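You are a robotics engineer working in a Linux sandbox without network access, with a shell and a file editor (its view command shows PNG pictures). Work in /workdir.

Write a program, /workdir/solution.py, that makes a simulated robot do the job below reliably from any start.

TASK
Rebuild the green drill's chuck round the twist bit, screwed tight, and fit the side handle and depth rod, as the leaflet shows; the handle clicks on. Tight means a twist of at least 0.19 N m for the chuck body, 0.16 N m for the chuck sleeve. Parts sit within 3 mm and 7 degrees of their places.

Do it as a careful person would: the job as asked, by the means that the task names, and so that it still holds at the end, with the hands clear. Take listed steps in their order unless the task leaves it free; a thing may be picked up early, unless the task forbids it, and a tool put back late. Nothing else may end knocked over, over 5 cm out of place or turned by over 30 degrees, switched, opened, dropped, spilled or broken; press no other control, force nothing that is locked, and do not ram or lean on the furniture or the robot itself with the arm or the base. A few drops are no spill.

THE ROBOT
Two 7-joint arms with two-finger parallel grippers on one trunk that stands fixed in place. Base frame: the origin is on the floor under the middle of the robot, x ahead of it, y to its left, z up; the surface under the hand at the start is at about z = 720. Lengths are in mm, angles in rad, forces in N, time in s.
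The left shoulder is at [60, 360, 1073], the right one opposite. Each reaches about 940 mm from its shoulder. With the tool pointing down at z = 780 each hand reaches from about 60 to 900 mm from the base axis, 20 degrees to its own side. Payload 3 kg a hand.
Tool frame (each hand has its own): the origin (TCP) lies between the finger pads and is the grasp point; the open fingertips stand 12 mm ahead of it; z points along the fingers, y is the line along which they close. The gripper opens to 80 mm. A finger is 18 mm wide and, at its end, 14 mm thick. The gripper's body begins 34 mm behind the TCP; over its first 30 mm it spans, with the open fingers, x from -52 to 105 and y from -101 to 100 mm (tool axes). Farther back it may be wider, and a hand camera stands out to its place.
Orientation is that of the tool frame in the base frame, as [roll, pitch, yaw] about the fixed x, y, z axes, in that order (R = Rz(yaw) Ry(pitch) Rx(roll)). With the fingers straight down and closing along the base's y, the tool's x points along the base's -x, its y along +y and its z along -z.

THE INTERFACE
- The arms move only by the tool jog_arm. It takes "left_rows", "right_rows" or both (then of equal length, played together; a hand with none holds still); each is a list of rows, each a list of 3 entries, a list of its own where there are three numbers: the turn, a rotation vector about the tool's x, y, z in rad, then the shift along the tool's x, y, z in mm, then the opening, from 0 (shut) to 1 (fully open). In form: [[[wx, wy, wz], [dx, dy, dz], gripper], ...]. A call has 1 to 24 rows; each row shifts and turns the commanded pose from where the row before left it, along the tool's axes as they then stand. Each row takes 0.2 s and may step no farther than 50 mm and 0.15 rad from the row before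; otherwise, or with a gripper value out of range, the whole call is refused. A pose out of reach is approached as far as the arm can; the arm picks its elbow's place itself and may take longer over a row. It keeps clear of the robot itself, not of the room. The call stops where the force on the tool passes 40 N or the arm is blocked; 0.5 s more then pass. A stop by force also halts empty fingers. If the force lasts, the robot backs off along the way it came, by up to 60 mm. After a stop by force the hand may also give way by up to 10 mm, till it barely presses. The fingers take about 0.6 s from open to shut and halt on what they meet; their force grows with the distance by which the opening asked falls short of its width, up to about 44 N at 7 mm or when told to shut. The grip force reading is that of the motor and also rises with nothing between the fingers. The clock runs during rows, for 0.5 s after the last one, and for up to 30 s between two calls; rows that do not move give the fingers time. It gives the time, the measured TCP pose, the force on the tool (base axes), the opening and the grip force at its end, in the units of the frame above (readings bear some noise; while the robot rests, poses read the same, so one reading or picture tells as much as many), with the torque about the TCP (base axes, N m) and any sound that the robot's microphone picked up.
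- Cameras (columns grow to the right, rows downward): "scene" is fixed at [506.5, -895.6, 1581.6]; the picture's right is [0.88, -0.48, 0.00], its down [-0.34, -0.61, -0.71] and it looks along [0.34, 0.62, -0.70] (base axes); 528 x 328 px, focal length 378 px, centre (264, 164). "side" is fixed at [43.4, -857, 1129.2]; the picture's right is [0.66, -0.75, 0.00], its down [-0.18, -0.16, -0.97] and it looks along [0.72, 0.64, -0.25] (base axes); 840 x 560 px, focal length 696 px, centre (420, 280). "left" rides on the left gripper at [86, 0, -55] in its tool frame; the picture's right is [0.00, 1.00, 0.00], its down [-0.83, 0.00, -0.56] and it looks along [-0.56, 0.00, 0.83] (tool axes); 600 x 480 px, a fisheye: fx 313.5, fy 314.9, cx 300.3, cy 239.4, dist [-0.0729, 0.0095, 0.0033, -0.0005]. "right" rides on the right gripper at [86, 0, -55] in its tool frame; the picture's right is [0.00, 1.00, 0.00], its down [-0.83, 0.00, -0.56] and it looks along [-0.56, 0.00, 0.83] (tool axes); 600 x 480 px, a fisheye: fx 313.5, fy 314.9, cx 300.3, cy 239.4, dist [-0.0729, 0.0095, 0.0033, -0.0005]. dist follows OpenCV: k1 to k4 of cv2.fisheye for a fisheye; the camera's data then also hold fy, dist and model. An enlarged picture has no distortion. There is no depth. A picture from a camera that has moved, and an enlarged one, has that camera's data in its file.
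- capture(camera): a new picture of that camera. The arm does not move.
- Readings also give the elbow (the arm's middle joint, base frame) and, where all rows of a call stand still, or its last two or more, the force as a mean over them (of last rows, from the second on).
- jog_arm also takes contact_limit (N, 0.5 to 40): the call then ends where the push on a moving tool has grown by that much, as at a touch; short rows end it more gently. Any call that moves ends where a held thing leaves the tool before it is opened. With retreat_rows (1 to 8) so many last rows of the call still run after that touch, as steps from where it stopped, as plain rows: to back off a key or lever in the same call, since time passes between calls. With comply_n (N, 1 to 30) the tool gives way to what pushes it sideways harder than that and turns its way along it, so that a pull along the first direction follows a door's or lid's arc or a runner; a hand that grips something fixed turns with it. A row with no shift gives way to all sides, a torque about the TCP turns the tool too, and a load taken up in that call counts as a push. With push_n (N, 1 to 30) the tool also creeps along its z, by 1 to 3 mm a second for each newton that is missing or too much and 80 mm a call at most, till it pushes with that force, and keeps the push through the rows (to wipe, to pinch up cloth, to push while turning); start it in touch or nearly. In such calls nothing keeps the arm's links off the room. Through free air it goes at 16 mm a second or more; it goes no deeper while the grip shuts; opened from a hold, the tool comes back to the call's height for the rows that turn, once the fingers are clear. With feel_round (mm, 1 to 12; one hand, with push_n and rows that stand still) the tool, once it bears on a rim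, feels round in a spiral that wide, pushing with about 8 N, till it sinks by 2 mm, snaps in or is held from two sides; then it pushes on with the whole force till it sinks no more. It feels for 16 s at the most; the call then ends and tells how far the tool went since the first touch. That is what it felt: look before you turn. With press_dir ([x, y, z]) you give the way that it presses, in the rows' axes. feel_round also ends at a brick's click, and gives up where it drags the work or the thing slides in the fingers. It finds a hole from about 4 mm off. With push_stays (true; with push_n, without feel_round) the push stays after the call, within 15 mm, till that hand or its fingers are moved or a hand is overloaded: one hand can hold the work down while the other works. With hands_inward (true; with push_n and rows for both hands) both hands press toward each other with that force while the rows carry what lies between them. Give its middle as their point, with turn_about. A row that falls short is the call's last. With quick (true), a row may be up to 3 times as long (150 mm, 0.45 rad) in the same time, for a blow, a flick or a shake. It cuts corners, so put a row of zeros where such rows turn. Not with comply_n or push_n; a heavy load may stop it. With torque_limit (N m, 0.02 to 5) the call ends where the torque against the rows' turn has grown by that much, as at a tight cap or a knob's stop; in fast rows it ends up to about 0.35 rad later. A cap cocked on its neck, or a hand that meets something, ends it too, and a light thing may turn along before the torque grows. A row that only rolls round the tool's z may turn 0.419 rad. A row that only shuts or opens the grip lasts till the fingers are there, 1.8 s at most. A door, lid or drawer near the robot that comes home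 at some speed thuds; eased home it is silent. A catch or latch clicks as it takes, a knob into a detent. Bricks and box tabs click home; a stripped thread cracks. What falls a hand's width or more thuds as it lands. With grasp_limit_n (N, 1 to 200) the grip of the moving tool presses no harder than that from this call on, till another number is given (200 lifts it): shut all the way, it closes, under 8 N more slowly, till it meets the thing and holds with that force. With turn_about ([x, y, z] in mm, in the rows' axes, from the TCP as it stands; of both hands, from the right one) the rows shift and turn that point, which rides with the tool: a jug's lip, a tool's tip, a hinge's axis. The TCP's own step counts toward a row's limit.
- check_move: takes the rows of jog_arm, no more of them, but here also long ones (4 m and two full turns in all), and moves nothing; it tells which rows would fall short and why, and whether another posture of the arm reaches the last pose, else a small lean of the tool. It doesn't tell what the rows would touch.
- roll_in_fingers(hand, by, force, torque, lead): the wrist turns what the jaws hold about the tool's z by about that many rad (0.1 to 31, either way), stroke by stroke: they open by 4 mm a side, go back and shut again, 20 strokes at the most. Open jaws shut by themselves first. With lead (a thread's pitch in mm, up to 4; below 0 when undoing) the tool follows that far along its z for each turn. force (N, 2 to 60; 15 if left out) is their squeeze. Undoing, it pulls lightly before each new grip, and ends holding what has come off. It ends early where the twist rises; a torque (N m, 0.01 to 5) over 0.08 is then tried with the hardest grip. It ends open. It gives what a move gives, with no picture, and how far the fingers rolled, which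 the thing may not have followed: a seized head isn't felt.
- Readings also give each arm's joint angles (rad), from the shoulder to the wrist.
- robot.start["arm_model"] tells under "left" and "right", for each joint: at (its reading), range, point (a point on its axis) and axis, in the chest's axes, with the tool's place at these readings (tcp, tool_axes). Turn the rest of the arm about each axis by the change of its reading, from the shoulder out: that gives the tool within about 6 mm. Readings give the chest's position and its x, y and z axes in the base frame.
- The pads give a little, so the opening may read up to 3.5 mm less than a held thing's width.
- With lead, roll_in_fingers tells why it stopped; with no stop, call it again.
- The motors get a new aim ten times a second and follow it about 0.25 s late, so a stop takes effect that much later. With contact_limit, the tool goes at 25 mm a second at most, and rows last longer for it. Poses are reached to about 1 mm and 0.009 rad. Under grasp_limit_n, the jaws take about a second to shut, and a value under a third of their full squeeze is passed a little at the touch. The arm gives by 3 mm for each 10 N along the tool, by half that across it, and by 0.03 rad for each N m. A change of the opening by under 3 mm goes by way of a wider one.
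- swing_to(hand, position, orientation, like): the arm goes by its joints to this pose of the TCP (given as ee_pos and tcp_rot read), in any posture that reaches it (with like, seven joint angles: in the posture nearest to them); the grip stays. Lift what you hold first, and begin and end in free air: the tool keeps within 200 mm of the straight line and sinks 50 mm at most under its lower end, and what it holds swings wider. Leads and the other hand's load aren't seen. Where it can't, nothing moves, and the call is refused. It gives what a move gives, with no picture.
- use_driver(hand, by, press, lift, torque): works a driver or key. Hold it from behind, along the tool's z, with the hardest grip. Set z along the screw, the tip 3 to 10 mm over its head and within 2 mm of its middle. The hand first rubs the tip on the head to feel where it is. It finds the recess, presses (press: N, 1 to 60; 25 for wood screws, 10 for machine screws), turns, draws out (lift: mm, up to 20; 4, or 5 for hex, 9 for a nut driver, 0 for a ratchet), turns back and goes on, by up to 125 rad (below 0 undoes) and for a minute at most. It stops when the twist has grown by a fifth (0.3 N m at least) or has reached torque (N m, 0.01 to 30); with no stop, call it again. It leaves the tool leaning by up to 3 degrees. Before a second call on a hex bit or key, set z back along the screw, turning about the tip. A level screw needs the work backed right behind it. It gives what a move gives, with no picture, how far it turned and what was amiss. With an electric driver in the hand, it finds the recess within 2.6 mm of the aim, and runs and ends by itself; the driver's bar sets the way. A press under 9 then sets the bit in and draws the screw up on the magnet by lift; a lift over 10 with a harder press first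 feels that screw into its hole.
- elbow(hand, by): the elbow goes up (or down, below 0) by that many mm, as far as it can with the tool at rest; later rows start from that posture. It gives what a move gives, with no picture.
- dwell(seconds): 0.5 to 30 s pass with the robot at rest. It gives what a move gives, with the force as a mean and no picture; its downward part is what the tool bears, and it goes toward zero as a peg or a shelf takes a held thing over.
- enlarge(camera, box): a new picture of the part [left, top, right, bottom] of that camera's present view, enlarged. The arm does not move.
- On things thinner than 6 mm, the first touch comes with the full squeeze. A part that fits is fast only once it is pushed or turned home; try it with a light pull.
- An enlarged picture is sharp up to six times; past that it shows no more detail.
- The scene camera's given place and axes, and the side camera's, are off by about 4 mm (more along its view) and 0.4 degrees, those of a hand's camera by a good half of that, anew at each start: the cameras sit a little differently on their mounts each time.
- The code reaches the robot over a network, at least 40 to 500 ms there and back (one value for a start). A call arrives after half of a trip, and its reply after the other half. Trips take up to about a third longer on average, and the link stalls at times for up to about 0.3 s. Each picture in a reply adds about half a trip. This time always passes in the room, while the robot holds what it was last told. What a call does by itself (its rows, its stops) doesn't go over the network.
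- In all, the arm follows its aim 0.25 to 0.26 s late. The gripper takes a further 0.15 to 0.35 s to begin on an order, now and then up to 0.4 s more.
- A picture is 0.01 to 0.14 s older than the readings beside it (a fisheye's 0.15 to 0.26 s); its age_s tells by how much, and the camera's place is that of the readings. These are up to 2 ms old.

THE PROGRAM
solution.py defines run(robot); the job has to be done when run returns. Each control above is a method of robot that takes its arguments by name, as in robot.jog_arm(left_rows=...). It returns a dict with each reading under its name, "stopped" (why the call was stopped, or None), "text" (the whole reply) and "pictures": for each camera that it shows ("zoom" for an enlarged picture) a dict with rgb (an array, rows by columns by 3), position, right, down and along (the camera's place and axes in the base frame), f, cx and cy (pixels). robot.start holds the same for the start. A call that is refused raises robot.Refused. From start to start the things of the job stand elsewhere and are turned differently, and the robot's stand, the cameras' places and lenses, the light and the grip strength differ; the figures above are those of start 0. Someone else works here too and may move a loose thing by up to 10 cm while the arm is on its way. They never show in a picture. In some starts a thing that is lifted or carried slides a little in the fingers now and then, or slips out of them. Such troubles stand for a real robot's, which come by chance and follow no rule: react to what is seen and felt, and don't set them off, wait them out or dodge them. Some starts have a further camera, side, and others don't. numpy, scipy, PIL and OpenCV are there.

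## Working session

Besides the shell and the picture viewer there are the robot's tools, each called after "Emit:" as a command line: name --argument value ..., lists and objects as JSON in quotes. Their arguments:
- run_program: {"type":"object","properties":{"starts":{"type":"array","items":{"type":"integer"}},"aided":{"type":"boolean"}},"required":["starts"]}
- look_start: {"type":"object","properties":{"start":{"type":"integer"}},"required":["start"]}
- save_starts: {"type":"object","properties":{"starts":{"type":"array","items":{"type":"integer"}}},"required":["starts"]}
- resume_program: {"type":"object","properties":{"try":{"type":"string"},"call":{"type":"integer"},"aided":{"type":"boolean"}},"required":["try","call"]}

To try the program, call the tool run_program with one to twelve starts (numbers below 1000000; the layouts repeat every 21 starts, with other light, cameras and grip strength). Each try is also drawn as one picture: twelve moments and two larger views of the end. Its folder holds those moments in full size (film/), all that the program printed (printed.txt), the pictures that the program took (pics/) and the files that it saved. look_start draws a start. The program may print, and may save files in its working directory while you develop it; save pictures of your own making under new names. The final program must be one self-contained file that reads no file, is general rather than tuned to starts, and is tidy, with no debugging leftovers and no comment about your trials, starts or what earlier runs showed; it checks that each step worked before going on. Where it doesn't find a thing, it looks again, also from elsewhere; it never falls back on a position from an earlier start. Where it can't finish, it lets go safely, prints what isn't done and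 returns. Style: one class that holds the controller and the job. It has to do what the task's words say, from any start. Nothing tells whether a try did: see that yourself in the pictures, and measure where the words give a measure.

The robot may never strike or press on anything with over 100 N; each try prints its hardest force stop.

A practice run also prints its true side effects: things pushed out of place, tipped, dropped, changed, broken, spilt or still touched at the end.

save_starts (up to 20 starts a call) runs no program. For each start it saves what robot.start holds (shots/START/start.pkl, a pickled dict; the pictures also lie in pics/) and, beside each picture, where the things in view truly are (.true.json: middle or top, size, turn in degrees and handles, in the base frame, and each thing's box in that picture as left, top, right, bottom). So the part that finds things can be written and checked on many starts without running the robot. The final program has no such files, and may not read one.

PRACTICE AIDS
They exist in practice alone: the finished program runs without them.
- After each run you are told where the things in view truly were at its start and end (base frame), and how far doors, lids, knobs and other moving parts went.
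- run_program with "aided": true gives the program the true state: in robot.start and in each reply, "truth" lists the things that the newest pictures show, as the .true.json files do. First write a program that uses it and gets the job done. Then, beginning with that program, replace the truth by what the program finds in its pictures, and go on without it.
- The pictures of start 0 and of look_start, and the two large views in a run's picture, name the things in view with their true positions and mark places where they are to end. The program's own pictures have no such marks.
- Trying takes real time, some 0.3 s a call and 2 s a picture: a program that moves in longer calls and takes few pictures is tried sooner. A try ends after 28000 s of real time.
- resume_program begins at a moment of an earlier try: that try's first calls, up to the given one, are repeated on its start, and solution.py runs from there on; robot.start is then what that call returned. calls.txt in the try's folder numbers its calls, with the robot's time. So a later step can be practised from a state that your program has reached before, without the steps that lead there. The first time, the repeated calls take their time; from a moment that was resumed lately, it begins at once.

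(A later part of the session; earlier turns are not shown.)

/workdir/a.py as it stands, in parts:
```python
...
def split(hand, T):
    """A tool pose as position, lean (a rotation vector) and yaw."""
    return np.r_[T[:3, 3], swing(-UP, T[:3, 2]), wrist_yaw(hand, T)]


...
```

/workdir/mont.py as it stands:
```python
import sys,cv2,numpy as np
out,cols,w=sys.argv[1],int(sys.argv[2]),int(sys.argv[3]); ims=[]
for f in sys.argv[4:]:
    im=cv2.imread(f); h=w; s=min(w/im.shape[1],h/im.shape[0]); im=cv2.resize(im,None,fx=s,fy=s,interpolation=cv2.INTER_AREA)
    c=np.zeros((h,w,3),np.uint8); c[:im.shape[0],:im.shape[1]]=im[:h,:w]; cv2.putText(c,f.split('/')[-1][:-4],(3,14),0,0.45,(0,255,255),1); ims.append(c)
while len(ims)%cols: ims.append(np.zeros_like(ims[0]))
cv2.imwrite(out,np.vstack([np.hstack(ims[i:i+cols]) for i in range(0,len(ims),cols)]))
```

```bash
cd /workdir; cat dev.py; cat e2.py; cat pl.sh; cat tr.py
```

```text
"""dev harness: records replies, logs to log.txt, draws overlays"""
import pickle, os, time, sys, glob, traceback, shutil, builtins, numpy as np, cv2
import main
from main import *
np.set_printoptions(precision=2, suppress=True, linewidth=220)
LOG=None
def log(*a):
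    if LOG: LOG.write(' '.join(str(x) for x in a)+'\n'); LOG.flush()
    else: builtins.print(*a)
def dec(r):
    for p in r.get('pictures',{}).values(): p['rgb']=cv2.imdecode(p['rgb'],1)
    return r
def load(run,n): return dec(pickle.load(open(f'/workdir/runs/{run}/rec/{n:04d}.pkl','rb'))[2])
def views(run): return pickle.load(open(f'/workdir/runs/{run}/views.pkl','rb'))
def view(run,n,V=None):
    d=(V or views(run))[n]; p=list(load(run,n)['pictures'].values())[0]
    return view_of(p,d['camera'],d['hiders']),d
def fmt(T): return f"{T[:3,3]} yaw{np.degrees(yaw_of(T)):.1f} tilt{np.degrees(np.arccos(np.clip(T[2,2],-1,1))):.1f}"
class Rec:
    """records replies; replays the first `upto` calls of run `src` before going live"""
    def __init__(s, robot, src=None, upto=0, save=True):
        s._r=robot; s.n=0; s.src=src and f'/workdir/runs/{src}'; s.upto=upto; s.save=save; s.truth={}; s.cpu=time.process_time()
        s.Refused=robot.Refused if robot is not None else type('Refused',(Exception,),{})
        s.start=pickle.load(open(f'{s.src}/rec/start.pkl','rb')) if src else robot.start
        if save: os.makedirs('rec',exist_ok=True); pickle.dump(s.start,open('rec/start.pkl','wb'))
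    def __getattr__(s,name):
        def f(**kw):
            s.n+=1; cpu=time.process_time()-s.cpu
            if s.n<=s.upto:
                fn=f'{s.src}/rec/{s.n:04d}.pkl'
                if not os.path.exists(fn): raise SystemExit('end of record')
                n0,k0,r=pickle.load(open(fn,'rb'))
                if n0!=name: raise SystemExit(f'replay differs at {s.n}: {n0} vs {name}')
                if s.save: os.link(fn,f'rec/{s.n:04d}.pkl')
                dec(r)
            else:
                try: r=getattr(s._r,name)(**kw)
                except s.Refused as e: log('REFUSED',name,e); s.n-=1; raise
                if s.save:
                    c=dict(r); c['pictures']={k:{**p,'rgb':cv2.imencode('.png',p['rgb'])[1]} for k,p in r.get('pictures',{}).items()}
                    pickle.dump((name,kw,c),open(f'rec/{s.n:04d}.pkl','wb'))
            s.t=r.get('time',0)
            if name not in('enlarge','capture') and not (name=='dwell' and kw['seconds']<=.5):
                h=kw.get('hand') or ('left' if 'left_rows' in kw else 'right')
                o=' '.join(f"{k.replace('_rows','').replace('contact_limit','cl')}={len(v) if 'rows' in k else v}" for k,v in kw.items() if k not in('press_dir','like','orientation','position'))
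                ex=[l for l in r['text'].split('\n') if not l.startswith(('time','left','right','chest','stops so far'))]
                ex=' | '.join(ex); ex=ex.replace(' (left hand)','').replace(' (right hand)','')
                if 'changed by as much' in ex: ex=ex[:ex.index('the force on the tool changed')]+'CONTACT'+(ex[ex.index('heard'):] if 'heard' in ex else '')
                fr=sys._getframe(1); st=[]
                while fr:
                    if fr.f_code.co_filename.endswith('main.py') and fr.f_code.co_name not in('call','jog','play','go','run','attempt'): st.append(fr.f_code.co_name)
                    fr=fr.f_back
                log(f"#{s.n} t={r.get('time')} {'<'.join(st[:2])} {'' if name=='jog_arm' else name} {o} p={r.get(h+'_ee_pos')} F={r.get(h+'_ft_force')} Mz={r.get(h+'_moment')[2]} w={r.get(h+'_width')} {'cpu%.1f'%cpu if cpu>1.5 else ''} {ex[:330]}".replace(', ',' '))
            if r.get('truth'): s.last_truth=r['truth']
            s.cpu=time.process_time()
            return r
        return f
def overlay(view,form,T,text=''):
    im=(255*(np.clip(np.exp(view.log)-12,0,255)[:,:,::-1]/255.)**.7).astype(np.uint8).copy()
    for u,v in project(view,apply(T,seen_edges(view,form,T)[:,:3]))-.5:
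        if abs(u)<3000 and abs(v)<3000: cv2.circle(im,(int(u*16),int(v*16)),20,(0,255,0),-1,cv2.LINE_AA,4)
    cv2.putText(im,text,(4,im.shape[0]-10),0,.7,(0,255,255),2)
    return im
NAMES={'HANDLE':'handle','BODY':'body','FACE':'body','SLEEVE':'sleeve','JAW':'jaw','BIT':'bit','ROD':'rod'}
def form_name(form):
    for k,v in vars(main).items():
        if v is form: return k
    for k in NAMES:
        v=getattr(main,k)
        if form.solids and v.solids and form.solids[0] is v.solids[0]: return k
    return 'X'
def true_of(rec,name,near):
    c=[t for t in getattr(rec,'last_truth',[]) if name in t['name']]
    return min(c,key=lambda t:np.linalg.norm(near-t['centre'])) if c else None
def rig(rec,pics=True):
    fit0=main.fit
    def fit1(views,form,T,*a,**k):
        P,share=fit0(views,form,T,*a,**k); nm=form_name(form); who=sys._getframe(1).f_code.co_name
        if who=='measure': who=sys._getframe(2).f_code.co_name
        txt=''
        if nm in NAMES:
            full=getattr(main,'BODY' if nm=='FACE' else nm).points; c=apply(P,(full.min(0)+full.max(0))/2); t=true_of(rec,NAMES[nm],c)
            if t: txt=f"err{np.round(c-t['centre'],1)} true yaw{t['yaw']} tilt{t['tilt']} z{t['foot_top_z']}"
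        log('  fit',rec.n,who,nm,fmt(P),f'share={share:.2f}',txt)
        if pics:
            os.makedirs('ov',exist_ok=True)
            for i,v in enumerate(views): cv2.imwrite(f'ov/{rec.n:04d}_{who}_{nm}{i}.jpg',overlay(v,form,P,f'{share:.2f}'))
        return P,share
    main.fit=fit1
    def say(*a): log('>>>',rec.n,*a); builtins.print(f'#{rec.n} t={rec.t}',*a)
    main.print=say
    pic0=Job.picture; rec.views={}
    def pic1(self,hand,*a,**k):
        v=pic0(self,hand,*a,**k); fr=sys._getframe(1); st=[]
        while fr: st.append(fr.f_code.co_name); fr=fr.f_back
        rec.views[rec.n]=dict(hand=hand,camera=v.camera,hiders=v.hiders,T=self.tool(hand),hold=self.held and self.held.hold,part=self.held and self.held.part.name,stack=st,truth=getattr(rec,'last_truth',None),width=self.width(hand))
        if pics: pickle.dump(rec.views,open('views.pkl','wb'))
        return v
    Job.picture=pic1
    plan0=Job.plan
    def plan1(self,part,*a,**k):
        t0=time.process_time(); r=plan0(self,part,*a,**k)
        if r is None: log('  plan none',part.name); return r
        w,e=r[:2]
        log('  plan',part.name,w.hand,'grip',([g is w.grip for g in part.grips]+[True]).index(True),'at',np.round(split(w.hand,w.place@w.grip.pose)/([1]*3+[DEG]*4)),'to',np.round(split(w.hand,e.place@w.grip.pose)/([1]*3+[DEG]*4)),r[2],f'{w.cost:.2f} {e.cost:.2f} cpu{time.process_time()-t0:.1f}')
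        return r
    Job.plan=plan1
def go(robot,src=None,upto=0,job=None):
    global LOG
    LOG=open('log.txt','w'); shutil.copy('/workdir/main.py','main_used.py')
    rec=Rec(robot,src,upto); rig(rec)
    try: (job or Job)(rec).run()
    except Exception: log(traceback.format_exc()); builtins.print(traceback.format_exc()[-500:])
    log('END t',rec.t,'cpu',time.process_time())
if __name__=='__main__':
    rec=Rec(None,sys.argv[1],10**6,save=False); os.chdir('/workdir/tmp'); rig(rec); Job(rec).run()
# dev: the real job with induced drops
from dev import *
import dev, os
class Droppy(Job):
    p={'twist bit':1,'depth rod':1}; other=.25; most=1
    def __init__(s,r):
        super().__init__(r); s.t_drop=None; s.rng=np.random.default_rng(); s.count={}
    def take(s,part,*a):
        super().take(part,*a); n=s.count.get(id(part),0)
        s.t_drop=s.state['time']+s.rng.uniform(1.0,11) if s.rng.random()<s.p.get(part.name,s.other) and n<s.most else None
    def call(s,control,**kw):
        h=s.held
        if h and s.t_drop and 'push_n' not in kw and 'grasp_limit_n' not in kw:
            key=h.hand+'_rows'; left=s.t_drop-s.state['time']; rows=kw.get(key)
            if left<0 or rows and left<.2*len(rows):
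                w=min(1,(h.grip.width+6)/80); k=max(0,int(left/.2))
                if not rows: kw={key:[[[0]*3,[0]*3,w]]*2}
                else:
                    rows=rows+[[[0]*3,[0]*3,0]]*4; kw={**kw,key:(rows[:k]+[[r[0],r[1],w] for r in rows[k:k+4]])[:24]}
                s.t_drop=None; s.held=None; s.opening[h.hand]=80*w; s.count[id(h.part)]=s.count.get(id(h.part),0)+1
                super().call('jog_arm',**kw); P=s.tool(h.hand)@h.hold
                dev.log('DROP',h.part.name,fmt(P),'last_leg',h.last_leg)
                s.lose(h.part,P,'slipped (induced)')
        return super().call(control,**kw)
    def truth(s,part):
        nm=part.name.split()[1]
        return [(t['centre'],t['yaw'],t['tilt'],t['foot_top_z']) for t in getattr(s.robot,'last_truth',[]) if nm in t['name']]
    def locate(s,part):
        t0=s.state['time']; s.call('capture',camera='scene'); dev.log('TRUTH',part.name,'heard',s.heard,'last',part.last_seen,s.truth(part))
        super().locate(part)
        dev.log('FOUND',part.name,apply(part.pose,part.form.middle),'up',part.pose[2,:3],'axis',part.pose[:3,2],s.truth(part),'t%.0f'%(s.state['time']-t0))
#!/bin/bash
# compact log view: pl.sh run from to
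sed -E 's/stops so far: [0-9]+, the hardest at [0-9]+ N( \| )?//; s/jog_arm //; s/_rows//; s/, press_dir: \[[^]]*\]//; s/ M=\[[^,]*, [^,]*, ([^]]*)\]/ Mz=\1/; s/contact_limit/cl/; s/stopped in row ([0-9]+) \([a-z]+ hand\)/STOP\1/; s/: the force on the tool changed by as much as was asked.*$/ CONTACT/; s/\{(right|left): /{\1 /' runs/$1/printed.txt | grep -v -E '\{(right|left) 1\}' | sed -n "$2,$3p" | cut -c1-${4:-260}
import sys,pickle,glob
run,name=sys.argv[1],sys.argv[2]; last=None
for f in sorted(glob.glob(f'/workdir/runs/{run}/rec/0*.pkl')):
    n,k,r=pickle.load(open(f,'rb'))
    v=sorted([(t['centre'],t['yaw'],t['tilt']) for t in r.get('truth',[]) if name in t['name']])
    if v and v!=last: print(f[-8:-4],r.get('time'),n,v); last=v
```

```bash
cd /workdir; for s in 44; do grep -nE '>>>|DROP|TRUTH|FOUND|plan' runs/025_start$s/log.txt | cut -c1-260 | head -40; done
```

```text
21:  plan side handle right grip 14 at [648. -19. 740.   0.   0.   0. 119.] to [607.  59. 740.   0.   0.   0.  60.] False 0.65 1.78 cpu2.9
37:  plan side handle right grip 1 at [576.   6. 736.   0.   0.   0.  40.] to [ 780. -130.  935.    0.    0.    0.   70.] True 0.74 0.44 cpu0.9
56:  plan chuck body right grip 0 at [ 663. -268.  747.    0.    0.    0.   -0.] to [ 780. -130.  976.    0.    0.    0.   -0.] True 0.38 0.23 cpu6.0
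64:>>> 79 Trouble: the chuck body slipped out of the fingers.
66:TRUTH chuck body heard  last [ 663.34 -267.66  781.55] [([666.0, -280.0, 736.0], 65.0, 0, [720.0, 753.0])]
71:FOUND chuck body [ 665.93 -280.13  736.5 ] up [0. 0. 1.] axis [0. 0. 1.] [([666.0, -280.0, 736.0], 65.0, 0, [720.0, 753.0])] t16
72:  plan chuck body right grip 0 at [ 666. -280.  747.    0.    0.    0.    9.] to [ 780. -130.  976.    0.    0.    0.  -10.] True 0.42 0.24 cpu5.4
81:DROP chuck body [ 780.6  -129.33  961.72] yaw-10.1 tilt0.3 last_leg True
82:>>> 100 Trouble: the chuck body slipped (induced).
84:TRUTH chuck body heard  last [ 780.53 -129.3   978.22] [([780.0, -130.0, 966.0], 47.0, 0, [949.0, 982.0])]
88:FOUND chuck body [ 780.25 -129.65  965.34] up [ 0. -0.  1.] axis [-0.  0.  1.] [([780.0, -130.0, 966.0], 47.0, 0, [949.0, 982.0])] t11
127:  plan chuck jaw left grip 0 at [775. 177. 770.   0.   0.   0. -90.] to [653.  19. 745.   0.   0.   0.   0.] False 0.60 1.68 cpu10.7
140:>>> 159 Trouble: something lies where the chuck jaw was to stand.
145:>>> 164 Trouble: something lies where the chuck jaw was to stand.
150:>>> 169 Trouble: something lies where the chuck jaw was to stand.
155:>>> 174 Trouble: something lies where the chuck jaw was to stand.
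160:>>> 179 Trouble: something lies where the chuck jaw was to stand.
165:>>> 184 Trouble: something lies where the chuck jaw was to stand.
170:>>> 189 Trouble: something lies where the chuck jaw was to stand.
175:>>> 194 Trouble: something lies where the chuck jaw was to stand.
176:>>> 194 Not fitted: chuck jaw, twist bit, chuck sleeve, depth rod; something lies where the chuck jaw was to stand.
```

```bash
cd /workdir; for s in 49 51; do echo == $s; grep -nE '>>>|DROP|TRUTH|FOUND' runs/025_start$s/log.txt | cut -c1-330 | head -50; done
```

```text
== 49
129:DROP chuck jaw [ 688.97  -26.96 1005.77] yaw17.9 tilt2.8 last_leg True
130:>>> 147 Trouble: the chuck jaw slipped (induced).
132:TRUTH chuck jaw heard thud last [ 687.34  -26.88 1021.72] [([654.0, -30.0, 736.0], 19.0, 0, [720.0, 752.0]), ([775.0, 231.0, 761.0], -90.0, 0, [745.0, 777.0]), ([775.0, 181.0, 761.0], -90.0, 0, [745.0, 777.0])]
139:FOUND chuck jaw [654.75 -30.36 736.  ] up [0. 0. 1.] axis [0. 0. 1.] [([654.0, -30.0, 736.0], 19.0, 0, [720.0, 752.0]), ([775.0, 231.0, 761.0], -90.0, 0, [745.0, 777.0]), ([775.0, 181.0, 761.0], -90.0, 0, [745.0, 777.0])] t22
235:DROP twist bit [ 655.54  -31.09 1008.35] yaw-1.8 tilt0.3 last_leg True
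236:>>> 260 Trouble: the twist bit slipped (induced).
238:TRUTH twist bit heard thud last [ 655.73  -30.96 1054.85] [([654.0, -90.0, 723.0], 0.0, 90, [719.0, 727.0])]
245:FOUND twist bit [652.5  -89.18 722.87] up [1. 0. 0.] axis [ 0. -1.  0.] [([654.0, -90.0, 723.0], 0.0, 90, [719.0, 727.0])] t22
261:>>> 288 Trouble: the twist bit had to be moved into the open.
263:TRUTH twist bit heard  last [600.61  -5.46 722.87] [([606.0, 10.0, 723.0], -92.0, 90, [720.0, 726.0])]
269:FOUND twist bit [607.07  12.94 722.87] up [ 1.  0. -0.] axis [-1.   -0.01 -0.  ] [([606.0, 10.0, 723.0], -92.0, 90, [720.0, 726.0])] t20
299:>>> 332 Trouble: the twist bit does not stay in its place.
301:TRUTH twist bit heard thudthud last [ 779.97  -29.61 1008.2 ] [([885.0, 180.0, 723.0], -53.0, 90, [719.0, 727.0])]
379:>>> 426 Trouble: the twist bit is nowhere to be seen.
381:TRUTH twist bit heard thudthud last [ 779.97  -29.61 1008.2 ] [([885.0, 180.0, 723.0], -53.0, 90, [719.0, 727.0])]
400:FOUND twist bit [884.22 182.93 722.87] up [ 1.  0. -0.] axis [-0.8  -0.61 -0.  ] [([885.0, 180.0, 723.0], -53.0, 90, [719.0, 727.0])] t64
402:>>> 455 Trouble: the twist bit cannot be reached where it lies.
405:>>> 456 Trouble: the twist bit cannot be reached where it lies.
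408:>>> 457 Trouble: the twist bit cannot be reached where it lies.
411:>>> 458 Trouble: the twist bit cannot be reached where it lies.
413:>>> 459 Not fitted: twist bit, chuck sleeve, depth rod; the twist bit cannot be reached where it lies.
== 51
107:DROP chuck jaw [651.5   35.87 954.49] yaw-1.2 tilt1.8 last_leg True
108:>>> 122 Trouble: the chuck jaw slipped (induced).
110:TRUTH chuck jaw heard thud last [650.98  35.73 970.52] [([629.0, 82.0, 725.0], -17.0, 83, [718.0, 732.0]), ([775.0, 231.0, 761.0], -90.0, 0, [745.0, 777.0]), ([775.0, 181.0, 761.0], -90.0, 0, [745.0, 777.0])]
115:FOUND chuck jaw [629.25  82.55 724.96] up [0.99 0.   0.13] axis [-0.93  0.35  0.13] [([629.0, 82.0, 725.0], -17.0, 83, [718.0, 732.0]), ([775.0, 231.0, 761.0], -90.0, 0, [745.0, 777.0]), ([775.0, 181.0, 761.0], -90.0, 0, [745.0, 777.0])] t14
121:>>> 138 Trouble: the chuck jaw is not where it was.
123:TRUTH chuck jaw heard thud last [629.25  82.55 724.96] [([629.0, 82.0, 725.0], -17.0, 83, [718.0, 732.0]), ([775.0, 231.0, 761.0], -90.0, 0, [745.0, 777.0]), ([775.0, 181.0, 761.0], -90.0, 0, [745.0, 777.0])]
130:FOUND chuck jaw [629.41  82.05 724.96] up [0.99 0.   0.13] axis [-0.94  0.32  0.13] [([629.0, 82.0, 725.0], -17.0, 83, [718.0, 732.0]), ([775.0, 231.0, 761.0], -90.0, 0, [745.0, 777.0]), ([775.0, 181.0, 761.0], -90.0, 0, [745.0, 777.0])] t26
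137:>>> 157 Trouble: the chuck jaw is not where it was.
139:TRUTH chuck jaw heard thud last [629.41  82.05 724.96] [([629.0, 82.0, 725.0], -17.0, 83, [718.0, 732.0]), ([775.0, 231.0, 761.0], -90.0, 0, [745.0, 777.0]), ([775.0, 181.0, 761.0], -90.0, 0, [745.0, 777.0])]
146:FOUND chuck jaw [629.24  81.88 724.96] up [0.99 0.   0.13] axis [-0.94  0.31  0.13] [([629.0, 82.0, 725.0], -17.0, 83, [718.0, 732.0]), ([775.0, 231.0, 761.0], -90.0, 0, [745.0, 777.0]), ([775.0, 181.0, 761.0], -90.0, 0, [745.0, 777.0])] t26
176:>>> 201 Trouble: the chuck jaw slipped out of the fingers.
178:TRUTH chuck jaw heard  last [657.46  -8.21 848.95] [([680.0, 8.0, 723.0], 124.0, 90, [720.0, 726.0]), ([775.0, 231.0, 761.0], -90.0, 0, [745.0, 777.0]), ([775.0, 181.0, 761.0], -90.0, 0, [745.0, 777.0])]
186:FOUND chuck jaw [680.05   8.53 723.  ] up [0. 1. 0.] axis [0.83 0.56 0.  ] [([680.0, 8.0, 723.0], 124.0, 90, [720.0, 726.0]), ([775.0, 231.0, 761.0], -90.0, 0, [745.0, 777.0]), ([775.0, 181.0, 761.0], -90.0, 0, [745.0, 777.0])] t28
270:>>> 300 Trouble: the chuck jaw slipped out of the fingers.
272:TRUTH chuck jaw heard thud, thud last [654.39  -7.17 911.  ] [([788.0, -27.0, 978.0], 21.0, 0, [962.0, 994.0]), ([714.0, -91.0, 723.0], -8.0, 90, [720.0, 726.0]), ([775.0, 181.0, 761.0], -90.0, 0, [745.0, 777.0])]
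278:FOUND chuck jaw [713.77 -90.54 723.  ] up [ 0. -1.  0.] axis [0.16 0.99 0.  ] [([788.0, -27.0, 978.0], 21.0, 0, [962.0, 994.0]), ([714.0, -91.0, 723.0], -8.0, 90, [720.0, 726.0]), ([775.0, 181.0, 761.0], -90.0, 0, [745.0, 777.0])] t21
280:>>> 312 Trouble: the chuck jaw cannot be reached where it lies.
283:>>> 313 Trouble: the chuck jaw cannot be reached where it lies.
286:>>> 314 Trouble: the chuck jaw cannot be reached where it lies.
289:>>> 315 Trouble: the chuck jaw cannot be reached where it lies.
291:>>> 316 Not fitted: chuck jaw, twist bit, chuck sleeve, depth rod; the chuck jaw cannot be reached where it lies.
```

```bash
cd /workdir; sed -n 127,146p runs/025_start44/log.txt | cut -c1-240; echo; sed -n 269,300p runs/025_start49/log.txt | cut -c1-260; ls runs/025_start44/ov | tail -12
```

```text
  plan chuck jaw left grip 0 at [775. 177. 770.   0.   0.   0. -90.] to [653.  19. 745.   0.   0.   0.   0.] False 0.60 1.68 cpu10.7
#148 t=315.8 travel<park  right=24 p=[489.9 -372.1 1033.1] F=[-0.2 0.6 -0.1] Mz=0.03 w=48.6 cpu11.4 
#149 t=317.2 travel<park  right=3 p=[480.2 -380.6 1033.9] F=[-0.6 1.1 0.3] Mz=-0.03 w=48.6  
#150 t=322.8 travel<take  left=21 p=[774.8 177.4 783.2] F=[-0.1 0.1 0.6] Mz=0.0 w=28.1  
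#151 t=323.8 settle<take  left=1 p=[775.6 177.2 783.7] F=[-0.1 0.6 0.1] Mz=-0.02 w=28.1  
#152 t=325.1 take<fetch  left=3 cl=5 p=[775.2 177.5 770.1] F=[-0.8 -0.3 0.4] Mz=0.02 w=28.1  
#153 t=326.5 grip<take  left=1 grasp_limit_n=200 p=[775.2 177.6 770.0] F=[0.5 -0.1 -0.1] Mz=0.0 w=5.7  
#154 t=328.5 fetch<fit_jaw  left=6 p=[775.6 177.4 793.2] F=[0.1 -0.3 0.3] Mz=0.0 w=4.8  
#155 t=334.8 travel<hover  left=24 p=[652.8 18.9 788.6] F=[-0.3 -0.7 -0.1] Mz=0.02 w=4.8  
  fit 157 refit_hold JAW [650.    19.26 761.61] yaw-0.2 tilt1.3 share=0.66 err[ 0.8 -0.  13.6] true yaw0.0 tilt2 z[748.0, 780.0]
  fit 157 refit_hold JAW [650.6   19.27 759.42] yaw0.1 tilt2.9 share=0.77 err[ 2.4 -0.  11.4] true yaw0.0 tilt2 z[748.0, 780.0]
#158 t=339.3 set_down<fetch  left=7 cl=4 p=[650.8 19.3 760.6] F=[-0.3 0.1 0.3] Mz=-0.01 w=4.8  stopped in row 7: CONTACT
#159 t=340.6 set_down<fetch  left=20 cl=2 p=[650.7 19.4 760.6] F=[-0.7 -0.6 1.0] Mz=-0.01 w=4.8  stopped in row 2: CONTACT
>>> 159 Trouble: something lies where the chuck jaw was to stand.
#160 t=342.6 travel<hover  left=3 p=[650.7 19.6 794.0] F=[-0.2 -0.6 -0.1] Mz=0.03 w=4.8  
  fit 162 refit_hold JAW [650.6   19.6  764.24] yaw-1.0 tilt1.2 share=0.85 err[ 2.4 -0.6 10.2] true yaw0.0 tilt2 z[753.0, 786.0]
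#163 t=347.1 set_down<fetch  left=8 cl=4 p=[650.4 19.8 760.6] F=[0.9 -0.1 0.5] Mz=0.03 w=4.8  stopped in row 8: CONTACT
#164 t=348.4 set_down<fetch  left=19 cl=2 p=[650.4 19.8 760.6] F=[-0.4 0.2 -0.1] Mz=0.05 w=4.8  stopped in row 2: CONTACT
>>> 164 Trouble: something lies where the chuck jaw was to stand.
#165 t=350.3 travel<hover  left=3 p=[650.7 20.2 794.7] F=[0.9 0.4 -0.3] Mz=0.01 w=4.8  

FOUND twist bit [607.07  12.94 722.87] up [ 1.  0. -0.] axis [-1.   -0.01 -0.  ] [([606.0, 10.0, 723.0], -92.0, 90, [720.0, 726.0])] t20
  plan twist bit left grip 10 at [589.  13. 735.   0. -30.   0.   0.] to [ 769.  -35. 1026.   28.  -53.    0. -152.] True 1.34 0.91 cpu2.0
#301 t=620.4 travel<take  left=24 p=[589.2 11.4 767.2] F=[-0.1 -0.2 0.7] Mz=-0.01 w=27.7 cpu2.7 
  fit 303 take BIT [653.14   8.19 722.76] yaw177.9 tilt90.0 share=0.49 err[ 0.7 -0.1 -0.2] true yaw-92.0 tilt90 z[720.0, 726.0]
#304 t=622.9 settle<take  left=1 p=[588.2 11.3 766.2] F=[0.6 0.6 -0.6] Mz=0.01 w=27.7  
#305 t=623.7 settle<take  left=1 p=[588.6 10.7 767.7] F=[-0.4 -0.1 0.0] Mz=0.02 w=27.7  
#306 t=625.5 take<fetch  left=6 cl=5 p=[588.6 10.5 739.6] F=[-1.0 0.0 0.6] Mz=0.06 w=27.7  
#307 t=627.6 take<fetch  left=9 cl=2 p=[588.6 10.3 735.0] F=[0.6 0.0 -0.1] Mz=0.01 w=27.7  stopped in row 8: CONTACT
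#308 t=628.8 grip<take  left=1 grasp_limit_n=200 p=[588.2 11.3 735.0] F=[-0.7 -0.3 0.7] Mz=-0.02 w=4.4  
#309 t=630.4 fetch<fit_bit  left=5 p=[588.8 11.1 780.9] F=[0.6 -0.3 0.1] Mz=0.0 w=4.4  
#310 t=636.7 travel<hover  left=24 p=[629.3 -23.8 997.0] F=[0.2 0.0 0.7] Mz=0.04 w=4.6  
#311 t=639.7 travel<hover  left=12 p=[644.7 -35.8 1072.4] F=[-0.1 0.8 -0.6] Mz=-0.01 w=4.6  
#312 t=645.4 travel<side_views  right=24 p=[689.9 -180.5 1144.4] F=[0.8 0.4 0.1] Mz=0.0 w=80.2  
#313 t=646.4 travel<side_views  right=2 p=[694.7 -176.3 1146.2] F=[0.1 -0.3 0.4] Mz=0.02 w=80.2  
  fit 315 side_views BODY [779.33 -29.78 944.98] yaw18.0 tilt0.0 share=0.58 err[-0.7  0.2  0.5] true yaw-102.0 tilt0 z[944.0, 977.0]
  fit 317 refit_hold BIT [659.71 -27.17 998.42] yaw-152.3 tilt5.6 share=0.64 err[ -0.1   0.3 -10.3] true yaw108.0 tilt0 z[1008.0, 1101.0]
  fit 317 refit_hold BIT [659.71 -27.17 998.42] yaw-152.3 tilt5.6 share=0.64 err[ -0.1   0.3 -10.3] true yaw108.0 tilt0 z[1008.0, 1101.0]
#318 t=655.4 travel<park  right=24 p=[482.2 -377.6 1035.6] F=[-0.2 0.3 0.6] Mz=0.0 w=80.2  
#319 t=656.4 travel<park  right=2 p=[479.9 -379.6 1033.5] F=[1.0 -0.5 -0.1] Mz=0.05 w=80.2  
#320 t=658.9 travel<hover  left=6 p=[770.9 -35.1 1082.5] F=[-0.8 0.1 0.1] Mz=-0.02 w=4.6  
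#321 t=659.7 settle<insert  left=1 p=[770.7 -34.3 1073.6] F=[-1.1 0.4 -0.3] Mz=-0.01 w=4.6  
#322 t=663.9 insert<fit_bit  left=20 cl=3 p=[771.2 -33.9 1042.3] F=[-0.1 1.0 0.2] Mz=0.02 w=4.6  stopped in row 18: CONTACT
#323 t=665.3 press<insert  left=4 push_n=8 p=[771.2 -34.2 1042.2] F=[-0.5 0.9 9.0] Mz=0.01 w=4.6  
#324 t=682.1 press<insert  left=4 push_n=8 feel_round=3 p=[768.9 -34.5 1040.6] F=[0.5 1.7 8.7] Mz=0.05 w=4.1  the left tool went since the first touch: [-2.3 -0.4 -1.7]
#325 t=683.5 press<fit_bit  left=4 push_n=10 p=[768.7 -34.8 1040.5] F=[0.0 3.1 11.0] Mz=0.02 w=4.1  
#326 t=685.1 grip<let_go  left=1 grasp_limit_n=200 p=[768.5 -34.8 1040.6] F=[0.4 -0.2 0.2] Mz=-0.03 w=22.2  heard: thud
#327 t=686.3 lift<let_go  left=3 p=[767.9 -36.3 1053.7] F=[-0.1 0.2 -0.6] Mz=-0.04 w=22.2  heard: thud
  fit 329 sits BIT [780.18 -29.98 962.49] yaw-151.9 tilt0.5 share=0.42 err[-104.5 -209.7  286. ] true yaw-53.0 tilt90 z[719.0, 727.0]
#330 t=688.9 lift<sits  left=2 p=[768.2 -35.3 1068.3] F=[0.1 0.5 -0.9] Mz=-0.01 w=22.2  
  fit 332 sits BIT [780.23 -30.12 959.43] yaw-151.9 tilt0.3 share=0.59 err[-104.6 -209.9  282.9] true yaw-53.0 tilt90 z[719.0, 727.0]
>>> 332 Trouble: the twist bit does not stay in its place.
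#333 t=691.4 grip<back_off  left=1 grasp_limit_n=200 p=[768.2 -35.2 1068.7] F=[-0.2 0.0 0.3] Mz=-0.02 w=32.1  
0098_refit_hold_BODY0.jpg
0108_look_into_BODY0.jpg
0108_look_into_BODY1.jpg
0147_screw_body_FACE0.jpg
0157_refit_hold_JAW0.jpg
0162_refit_hold_JAW0.jpg
0167_refit_hold_JAW0.jpg
0172_refit_hold_JAW0.jpg
0177_refit_hold_JAW0.jpg
0182_refit_hold_JAW0.jpg
0187_refit_hold_JAW0.jpg
0192_refit_hold_JAW0.jpg
```

```bash
cd /workdir; python tr.py 025_start44 jaw | tail -14 | cut -c1-220; python mont.py tmp/m.png 4 400 runs/025_start44/ov/0157_refit_hold_JAW0.jpg runs/025_start44/ov/0162_refit_hold_JAW0.jpg runs/025_start49/ov/0317_refit_hold_BIT*.jpg; ls runs/025_start49/ov/0317*; python tr.py 025_start49 bit | tail -14 | cut -c1-220
```

```text
0170 358.3 jog_arm [([648.0, 19.0, 770.0], 1.0, 2), ([775.0, 81.0, 761.0], -90.0, 0), ([775.0, 131.0, 761.0], -90.0, 0)]
0173 362.9 jog_arm [([646.0, 19.0, 736.0], 1.0, 1), ([775.0, 81.0, 761.0], -90.0, 0), ([775.0, 131.0, 761.0], -90.0, 0)]
0175 367.0 jog_arm [([646.0, 20.0, 770.0], 1.0, 1), ([775.0, 81.0, 761.0], -90.0, 0), ([775.0, 131.0, 761.0], -90.0, 0)]
0178 371.4 jog_arm [([646.0, 19.0, 736.0], 1.0, 1), ([775.0, 81.0, 761.0], -90.0, 0), ([775.0, 131.0, 761.0], -90.0, 0)]
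0180 376.1 jog_arm [([647.0, 22.0, 770.0], -29.0, 1), ([775.0, 81.0, 761.0], -90.0, 0), ([775.0, 131.0, 761.0], -90.0, 0)]
0183 380.6 jog_arm [([645.0, 21.0, 736.0], -30.0, 2), ([775.0, 81.0, 761.0], -90.0, 0), ([775.0, 131.0, 761.0], -90.0, 0)]
0185 384.6 jog_arm [([647.0, 23.0, 770.0], -30.0, 2), ([775.0, 81.0, 761.0], -90.0, 0), ([775.0, 131.0, 761.0], -90.0, 0)]
0186 385.9 dwell [([646.0, 22.0, 770.0], -30.0, 2), ([775.0, 81.0, 761.0], -90.0, 0), ([775.0, 131.0, 761.0], -90.0, 0)]
0188 389.3 jog_arm [([647.0, 21.0, 736.0], -30.0, 1), ([775.0, 81.0, 761.0], -90.0, 0), ([775.0, 131.0, 761.0], -90.0, 0)]
0189 390.9 jog_arm [([646.0, 21.0, 736.0], -30.0, 1), ([775.0, 81.0, 761.0], -90.0, 0), ([775.0, 131.0, 761.0], -90.0, 0)]
0190 395.8 jog_arm [([649.0, 23.0, 771.0], -90.0, 1), ([775.0, 81.0, 761.0], -90.0, 0), ([775.0, 131.0, 761.0], -90.0, 0)]
0191 397.1 dwell [([650.0, 23.0, 771.0], -90.0, 1), ([775.0, 81.0, 761.0], -90.0, 0), ([775.0, 131.0, 761.0], -90.0, 0)]
0193 400.3 jog_arm [([648.0, 24.0, 736.0], -91.0, 3), ([775.0, 81.0, 761.0], -90.0, 0), ([775.0, 131.0, 761.0], -90.0, 0)]
0194 401.6 jog_arm [([649.0, 24.0, 736.0], -91.0, 3), ([775.0, 81.0, 761.0], -90.0, 0), ([775.0, 131.0, 761.0], -90.0, 0)]
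runs/025_start49/ov/0317_refit_hold_BIT0.jpg
runs/025_start49/ov/0317_refit_hold_BIT1.jpg
0308 628.8 jog_arm [([606.0, 10.0, 723.0], -93.0, 90)]
0309 630.4 jog_arm [([607.0, 10.0, 769.0], -93.0, 90)]
0310 636.7 jog_arm [([642.0, -25.0, 980.0], 133.0, 37)]
0311 639.7 jog_arm [([655.0, -30.0, 1055.0], 108.0, 0)]
0312 645.4 jog_arm [([656.0, -30.0, 1055.0], 108.0, 0)]
0318 655.4 jog_arm [([656.0, -30.0, 1054.0], 107.0, 0)]
0319 656.4 jog_arm [([656.0, -31.0, 1054.0], 107.0, 0)]
0320 658.9 jog_arm [([780.0, -30.0, 1064.0], 108.0, 6)]
0321 659.7 jog_arm [([780.0, -30.0, 1055.0], 108.0, 6)]
0322 663.9 jog_arm [([780.0, -29.0, 1023.0], 107.0, 6)]
0324 682.1 jog_arm [([779.0, -30.0, 1023.0], 125.0, 5)]
0325 683.5 jog_arm [([778.0, -30.0, 1023.0], 126.0, 4)]
0326 685.1 jog_arm [([868.0, 121.0, 782.0], 163.0, 107)]
0327 686.3 jog_arm [([885.0, 180.0, 723.0], -53.0, 90)]
```

View /workdir/tmp/m.png

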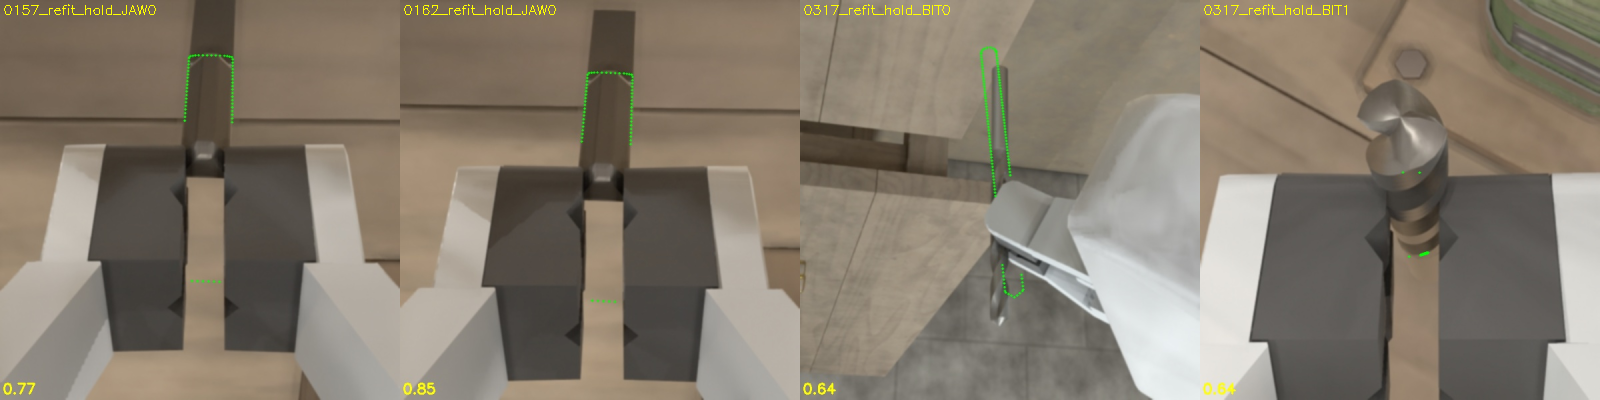

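```bash
cd /workdir; cat h1.py; ls runs | tr '\n' ' '; du -sh runs; df -h . | tail -1; python tr.py 025_start44 jaw | head -8 | cut -c1-220
```

```text
# offline hold test
from dev import *
import main,glob,sys
parts={p.name:p for p in new_parts()}
def cases(run,names):
    V=views(run); ns=[n for n in sorted(V) if 'check_hold' in V[n]['stack'] and V[n]['part'] in names]; G=[]
    for n in ns:
        if G and n-G[-1][-1]<=2: G[-1].append(n)
        else: G.append([n])
    return V,G
if __name__=='__main__':
  fit0=main.fit; sh=[]
  def fit1(*a,**k):
      r=fit0(*a,**k); sh.append(round(r[1],2)); return r
  main.fit=fit1
  for run in sys.argv[2:]:
    run=run.split('/')[-1]; V,G=cases(run,[n for n in parts if any(k in n for k in sys.argv[1].split(','))])
    for g in G:
        d=V[g[-1]]; part=parts[d['part']]; side=[n for n in g if 'side_views' in V[n]['stack']][1:]; own=[n for n in g if 'side_views' not in V[n]['stack']]
        vs=[view(run,n,V)[0] for n in side+own]; T=d['T']
        for v in vs[:len(side)]: v.hiders=v.hiders+[apply(T,s) for s in finger_solids(d['width'])]
        c0=apply(T@d['hold'],part.form.middle); t=min([t for t in d['truth'] if part.name.split()[1] in t['name']],key=lambda t:np.linalg.norm(c0-t['centre']))
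        sh.clear(); t0=time.process_time(); H=refit_hold(vs,part,T,d['hold']); P=T@H; c=apply(P,part.form.middle)
        print(run[2:],g[-1],part.name[6:],'lean%.0f'%np.degrees(np.arccos(-T[2,2])),'prior',(c0-t['centre']).round(1),'new',(c-t['centre']).round(1),'tilt%.1f'%np.degrees(np.arccos(min(1,P[2,2]))),'true',t['tilt'],*sh,'%.1fs'%(time.process_time()-t0))
        for i,v in enumerate(vs): cv2.imwrite(f'tmp/h_{run}_{g[-1]}_{i}.jpg',overlay(v,part.form,P))
002_start0 003_start1 004_start1 005_start18 006_start18 007_start3 008_start3 009_start14 010_start0 011_start0 012_start0 012_start21 013_start22 013_start23 013_start25 013_start26 013_start27 013_start28 013_start29 013_start33 013_start34 013_start35 013_start38 013_start40 014_start0 014_start1 014_start13 014_start3 015_start0 015_start1 015_start13 015_start2 015_start5 015_start7 016_start1 016_start10 016_start11 016_start12 016_start15 016_start20 016_start22 016_start3 016_start43 016_start6 016_start8 016_start9 017_start4 018_start0 019_start0 019_start1 019_start13 019_start2 019_start3 019_start7 020_start20 021_start20 021_start4 022_start25 022_start4 023_start1 023_start10 023_start13 023_start16 023_start20 023_start4 025_start44 025_start49 025_start50 025_start51 025_start57 025_start59 3.1G	runs
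/dev/vda        252G  4.8G   77G   6% /
0001 2.2 jog_arm [([775.0, 81.0, 761.0], -90.0, 0), ([775.0, 131.0, 761.0], -90.0, 0), ([775.0, 181.0, 761.0], -90.0, 0)]
0154 328.5 jog_arm [([775.0, 81.0, 761.0], -90.0, 0), ([775.0, 131.0, 761.0], -90.0, 0), ([775.0, 182.0, 769.0], -90.0, 1)]
0155 334.8 jog_arm [([648.0, 19.0, 764.0], 0.0, 2), ([775.0, 81.0, 761.0], -90.0, 0), ([775.0, 131.0, 761.0], -90.0, 0)]
0158 339.3 jog_arm [([647.0, 19.0, 736.0], -1.0, 2), ([775.0, 81.0, 761.0], -90.0, 0), ([775.0, 131.0, 761.0], -90.0, 0)]
0160 342.6 jog_arm [([647.0, 20.0, 769.0], 0.0, 2), ([775.0, 81.0, 761.0], -90.0, 0), ([775.0, 131.0, 761.0], -90.0, 0)]
0161 343.9 dwell [([647.0, 20.0, 770.0], 0.0, 2), ([775.0, 81.0, 761.0], -90.0, 0), ([775.0, 131.0, 761.0], -90.0, 0)]
0163 347.1 jog_arm [([647.0, 20.0, 736.0], 1.0, 1), ([775.0, 81.0, 761.0], -90.0, 0), ([775.0, 131.0, 761.0], -90.0, 0)]
0165 350.3 jog_arm [([647.0, 20.0, 770.0], 1.0, 1), ([775.0, 81.0, 761.0], -90.0, 0), ([775.0, 131.0, 761.0], -90.0, 0)]
```

```bash
cd /workdir; for r in runs/0{19,20,21,22,23,25}_*; do [ -f $r/views.pkl ] && echo -n "$r "; done > tmp/rs.txt; cat tmp/rs.txt; echo; (python h1.py jaw $(cat tmp/rs.txt) > tmp/h_jaw.txt 2>&1 & python h1.py bit,rod $(cat tmp/rs.txt) > tmp/h_bit.txt 2>&1; wait); wc -l tmp/h_jaw.txt tmp/h_bit.txt; cut -c1-150 tmp/h_bit.txt
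```

```text
runs/019_start0 runs/019_start1 runs/019_start13 runs/019_start2 runs/019_start3 runs/019_start7 runs/021_start20 runs/021_start4 runs/022_start25 runs/022_start4 runs/023_start1 runs/023_start10 runs/023_start13 runs/023_start16 runs/023_start20 runs/023_start4 runs/025_start44 runs/025_start49 runs/025_start50 runs/025_start51 runs/025_start57 runs/025_start59 
   93 tmp/h_jaw.txt
   32 tmp/h_bit.txt
  125 total
9_start0 676 rod lean38 prior [ 0.3  0.6 -0.9] new [-0.2  0.9  0.6] tilt0.6 true 0 0.79 0.9s
9_start13 236 bit lean35 prior [ 0.8 -0.3  0.4] new [-1.2 -0.1 -0.6] tilt0.5 true 1 0.83 0.7s
9_start13 312 rod lean38 prior [ 0.5  0.1 -0.2] new [-0.7 -0.2  1. ] tilt0.2 true 0 0.8 0.9s
9_start2 383 bit lean60 prior [-0.4 -0.  -0.3] new [-2.1  3.5 -1.2] tilt4.8 true 1 0.85 0.6s
9_start2 403 bit lean61 prior [-0.4  0.3 -6.3] new [-0.2  0.4 -0.4] tilt5.4 true 1 0.81 0.6s
9_start2 472 rod lean38 prior [ 0.6 -0.7 -0.8] new [ 1.2 -1.4 -0.4] tilt0.8 true 0 0.74 0.74 2.1s
9_start7 351 bit lean35 prior [ 0.4  0.4 -0.4] new [-0.7  0.5 -1. ] tilt0.3 true 0 0.85 0.8s
2_start25 40 rod lean38 prior [ 0.6  0.5 -0.5] new [ 2.1  1.5 -1. ] tilt0.4 true 0 0.97 0.7s
2_start25 55 rod lean50 prior [ 0.8  1.6 -0.2] new [ 0.5  1.5 -0.2] tilt12.7 true 12 0.96 1.1s
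2_start25 74 rod lean47 prior [ 2.2  0.4 -0.8] new [ 2.   0.5 -0.9] tilt12.9 true 12 0.89 2.2s
2_start4 39 rod lean38 prior [ 1.   0.3 -0.6] new [ 1.9  1.  -2.2] tilt3.0 true 0 0.95 0.5s
2_start4 54 rod lean50 prior [ 1.2  2.3 -0.9] new [ 2.   5.8 -3.1] tilt15.0 true 13 0.88 1.2s
2_start4 72 rod lean48 prior [ 3.6 -0.2 -0.6] new [ 3.3 -0.1 -0.9] tilt13.1 true 12 0.9 2.4s
3_start1 323 bit lean60 prior [-0.2  0.1 -0.4] new [-0.1 -0.8 -0. ] tilt0.6 true 0 0.72 0.82 1.6s
3_start1 340 bit lean63 prior [-0.3  0.1 -7.3] new [-0.2 -1.1 -9.8] tilt1.9 true 3 0.75 0.7s
3_start1 483 rod lean35 prior [ 0.8  0.7 -0.6] new [-0.2  0.2  1.2] tilt0.2 true 0 0.8 0.9s
3_start10 296 bit lean35 prior [ 0.2  0.1 -0.8] new [ 0.4  0.1 -0.4] tilt0.8 true 0 0.83 0.8s
3_start10 445 rod lean52 prior [-0.2 -0.1 -0.4] new [-0.1 -0.1  0.4] tilt0.2 true 0 0.75 0.75 2.5s
3_start13 238 bit lean35 prior [ 1.5  0.1 -0.6] new [ 0.   0.1 -1.7] tilt0.4 true 0 0.78 0.8s
3_start13 375 rod lean35 prior [ 1.1  0.5 -0.4] new [-0.3  0.1  0.7] tilt1.1 true 1 0.81 0.9s
3_start16 248 bit lean35 prior [ 0.5  0.  -0.2] new [ 0.6 -0.  -0.2] tilt0.8 true 0 0.89 0.7s
3_start16 398 rod lean52 prior [ 0.4  0.4 -0.8] new [0.7 0.4 0.1] tilt0.3 true 0 0.83 0.9s
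3_start20 345 bit lean90 prior [ 0.1 -0.2  1.2] new [ 0.1  0.5 -0.3] tilt1.1 true 0 0.71 0.71 0.8s
3_start20 487 rod lean35 prior [ 0.8  0.3 -0.6] new [ 1.2  0.3 -1.2] tilt1.2 true 0 0.76 0.8s
3_start20 504 rod lean34 prior [ 0.7  0.6 -2.5] new [0.1 0.4 0.1] tilt1.2 true 1 0.77 1.0s
3_start4 37 rod lean38 prior [ 0.6  0.7 -0.6] new [ 3.1  2.2 -3.7] tilt3.9 true 0 0.96 0.6s
3_start4 48 rod lean49 prior [ 0.7  2.1 -1. ] new [0.3 0.6 0. ] tilt13.0 true 12 0.96 0.6s
3_start4 321 bit lean38 prior [ 0.6 -0.4  0.7] new [-0.1 -0.1 -0.3] tilt0.6 true 0 0.66 0.66 1.6s
3_start4 560 rod lean87 prior [-1.9 -2.7  0.3] new [-1.7 -2.1  0.1] tilt1.4 true 6 0.82 0.8s
5_start49 317 bit lean60 prior [-0.3 -0.1 -1.3] new [-0.8 -0.9  0.3] tilt3.3 true 0 0.46 0.46 1.0s
5_start50 279 bit lean60 prior [ 1.2 -0.2 -3.7] new [ 0.5 -0.3 -0.6] tilt0.2 true 0 0.79 0.7s
5_start50 447 rod lean42 prior [ 0.3 -0.6  0.5] new [-0.  -0.6 -0.3] tilt0.5 true 0 0.87 0.9s
```

```bash
cd /workdir; python mont.py tmp/m.png 4 480 tmp/h_025_start49_317_*.jpg tmp/h_023_start1_340_*.jpg tmp/h_023_start4_560_*.jpg tmp/h_019_start2_403_*.jpg; awk '{print}' tmp/h_jaw.txt | cut -c1-140 | python -c "
import sys,re
for l in sys.stdin:
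    m=re.findall(r'\[([^]]*)\]',l)
    if len(m)<2: print(l); continue
    a=[abs(float(x)) for x in m[0].split()]; b=[abs(float(x)) for x in m[1].split()]
    if max(a)>2 or max(b)>1.7: print(l,end='')
"
```

```text
9_start0 485 jaw lean30 prior [-0.1 -0.2 -0.5] new [-1.2 -2.1  2.6] tilt86.2 true 90 0.21 0.86 0.2s
9_start1 212 jaw lean12 prior [ 0.5 -1.3 -0.8] new [ 0.6 -1.8 -1.5] tilt1.5 true 2 0.9 0.2s
9_start7 263 jaw lean12 prior [-0.1 -1.3 -1. ] new [ 0.2 -1.8 -1.8] tilt1.9 true 2 0.92 0.2s
9_start7 298 jaw lean8 prior [-0.7 -0.2  2.4] new [-0.9 -0.2 -0.5] tilt2.6 true 1 0.88 0.2s
3_start1 259 jaw lean12 prior [ 0.2 -0.2 -1.3] new [ 0.3 -1.1 -1.9] tilt1.9 true 2 0.87 0.2s
3_start1 278 jaw lean8 prior [-0.9  0.4  6.4] new [-0.2  0.3  0.2] tilt3.0 true 0 0.01 0.94 0.2s
3_start10 266 jaw lean8 prior [ 0.3 -0.3  2.1] new [ 0.2 -0.4 -0.1] tilt2.8 true 0 0.97 0.1s
3_start4 252 jaw lean12 prior [-0.2 -1.3 -1.2] new [ 0.1 -2.  -1.8] tilt1.5 true 2 0.89 0.2s
5_start44 157 jaw lean0 prior [ 1.3 -0.2 15.1] new [ 2.1 -0.1 12.7] tilt1.5 true 2 0.74 0.78 0.4s
5_start44 162 jaw lean3 prior [ 1.9 -0.6 11.1] new [ 2.5 -0.6 10.1] tilt1.1 true 2 0.85 0.2s
5_start44 167 jaw lean2 prior [ 2.3 -0.2 10.9] new [ 1.8 -0.3 12.1] tilt0.5 true 1 0.77 0.2s
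5_start44 172 jaw lean2 prior [ 2.3 -0.  11.2] new [ 2.6 -0.  10.8] tilt0.6 true 2 0.76 0.2s
5_start44 177 jaw lean3 prior [ 3.3 -0.3 11.2] new [ 1.3 -0.5 -0.8] tilt1.3 true 1 0.75 0.98 0.2s
5_start44 182 jaw lean2 prior [ 2.9 -2.1 10.9] new [ 2.8 -2.  11.5] tilt0.6 true 1 0.79 0.2s
5_start44 187 jaw lean3 prior [ 3.  -1.7 10.7] new [ 3.1 -1.7 10.9] tilt0.7 true 2 0.77 0.2s
5_start44 192 jaw lean3 prior [-1.1 -3.4  9.9] new [-0.8 -3.9 10.1] tilt0.9 true 1 0.8 0.2s
5_start51 200 jaw lean8 prior [-0.   0.4  3.1] new [-0.1  0.5 -0.4] tilt3.1 true 1 1.0 0.2s
5_start51 233 jaw lean30 prior [-0.  -0.8 -0.5] new [ 0.2  0.2 -2. ] tilt89.4 true 90 0.68 0.55 0.71 0.4s
```

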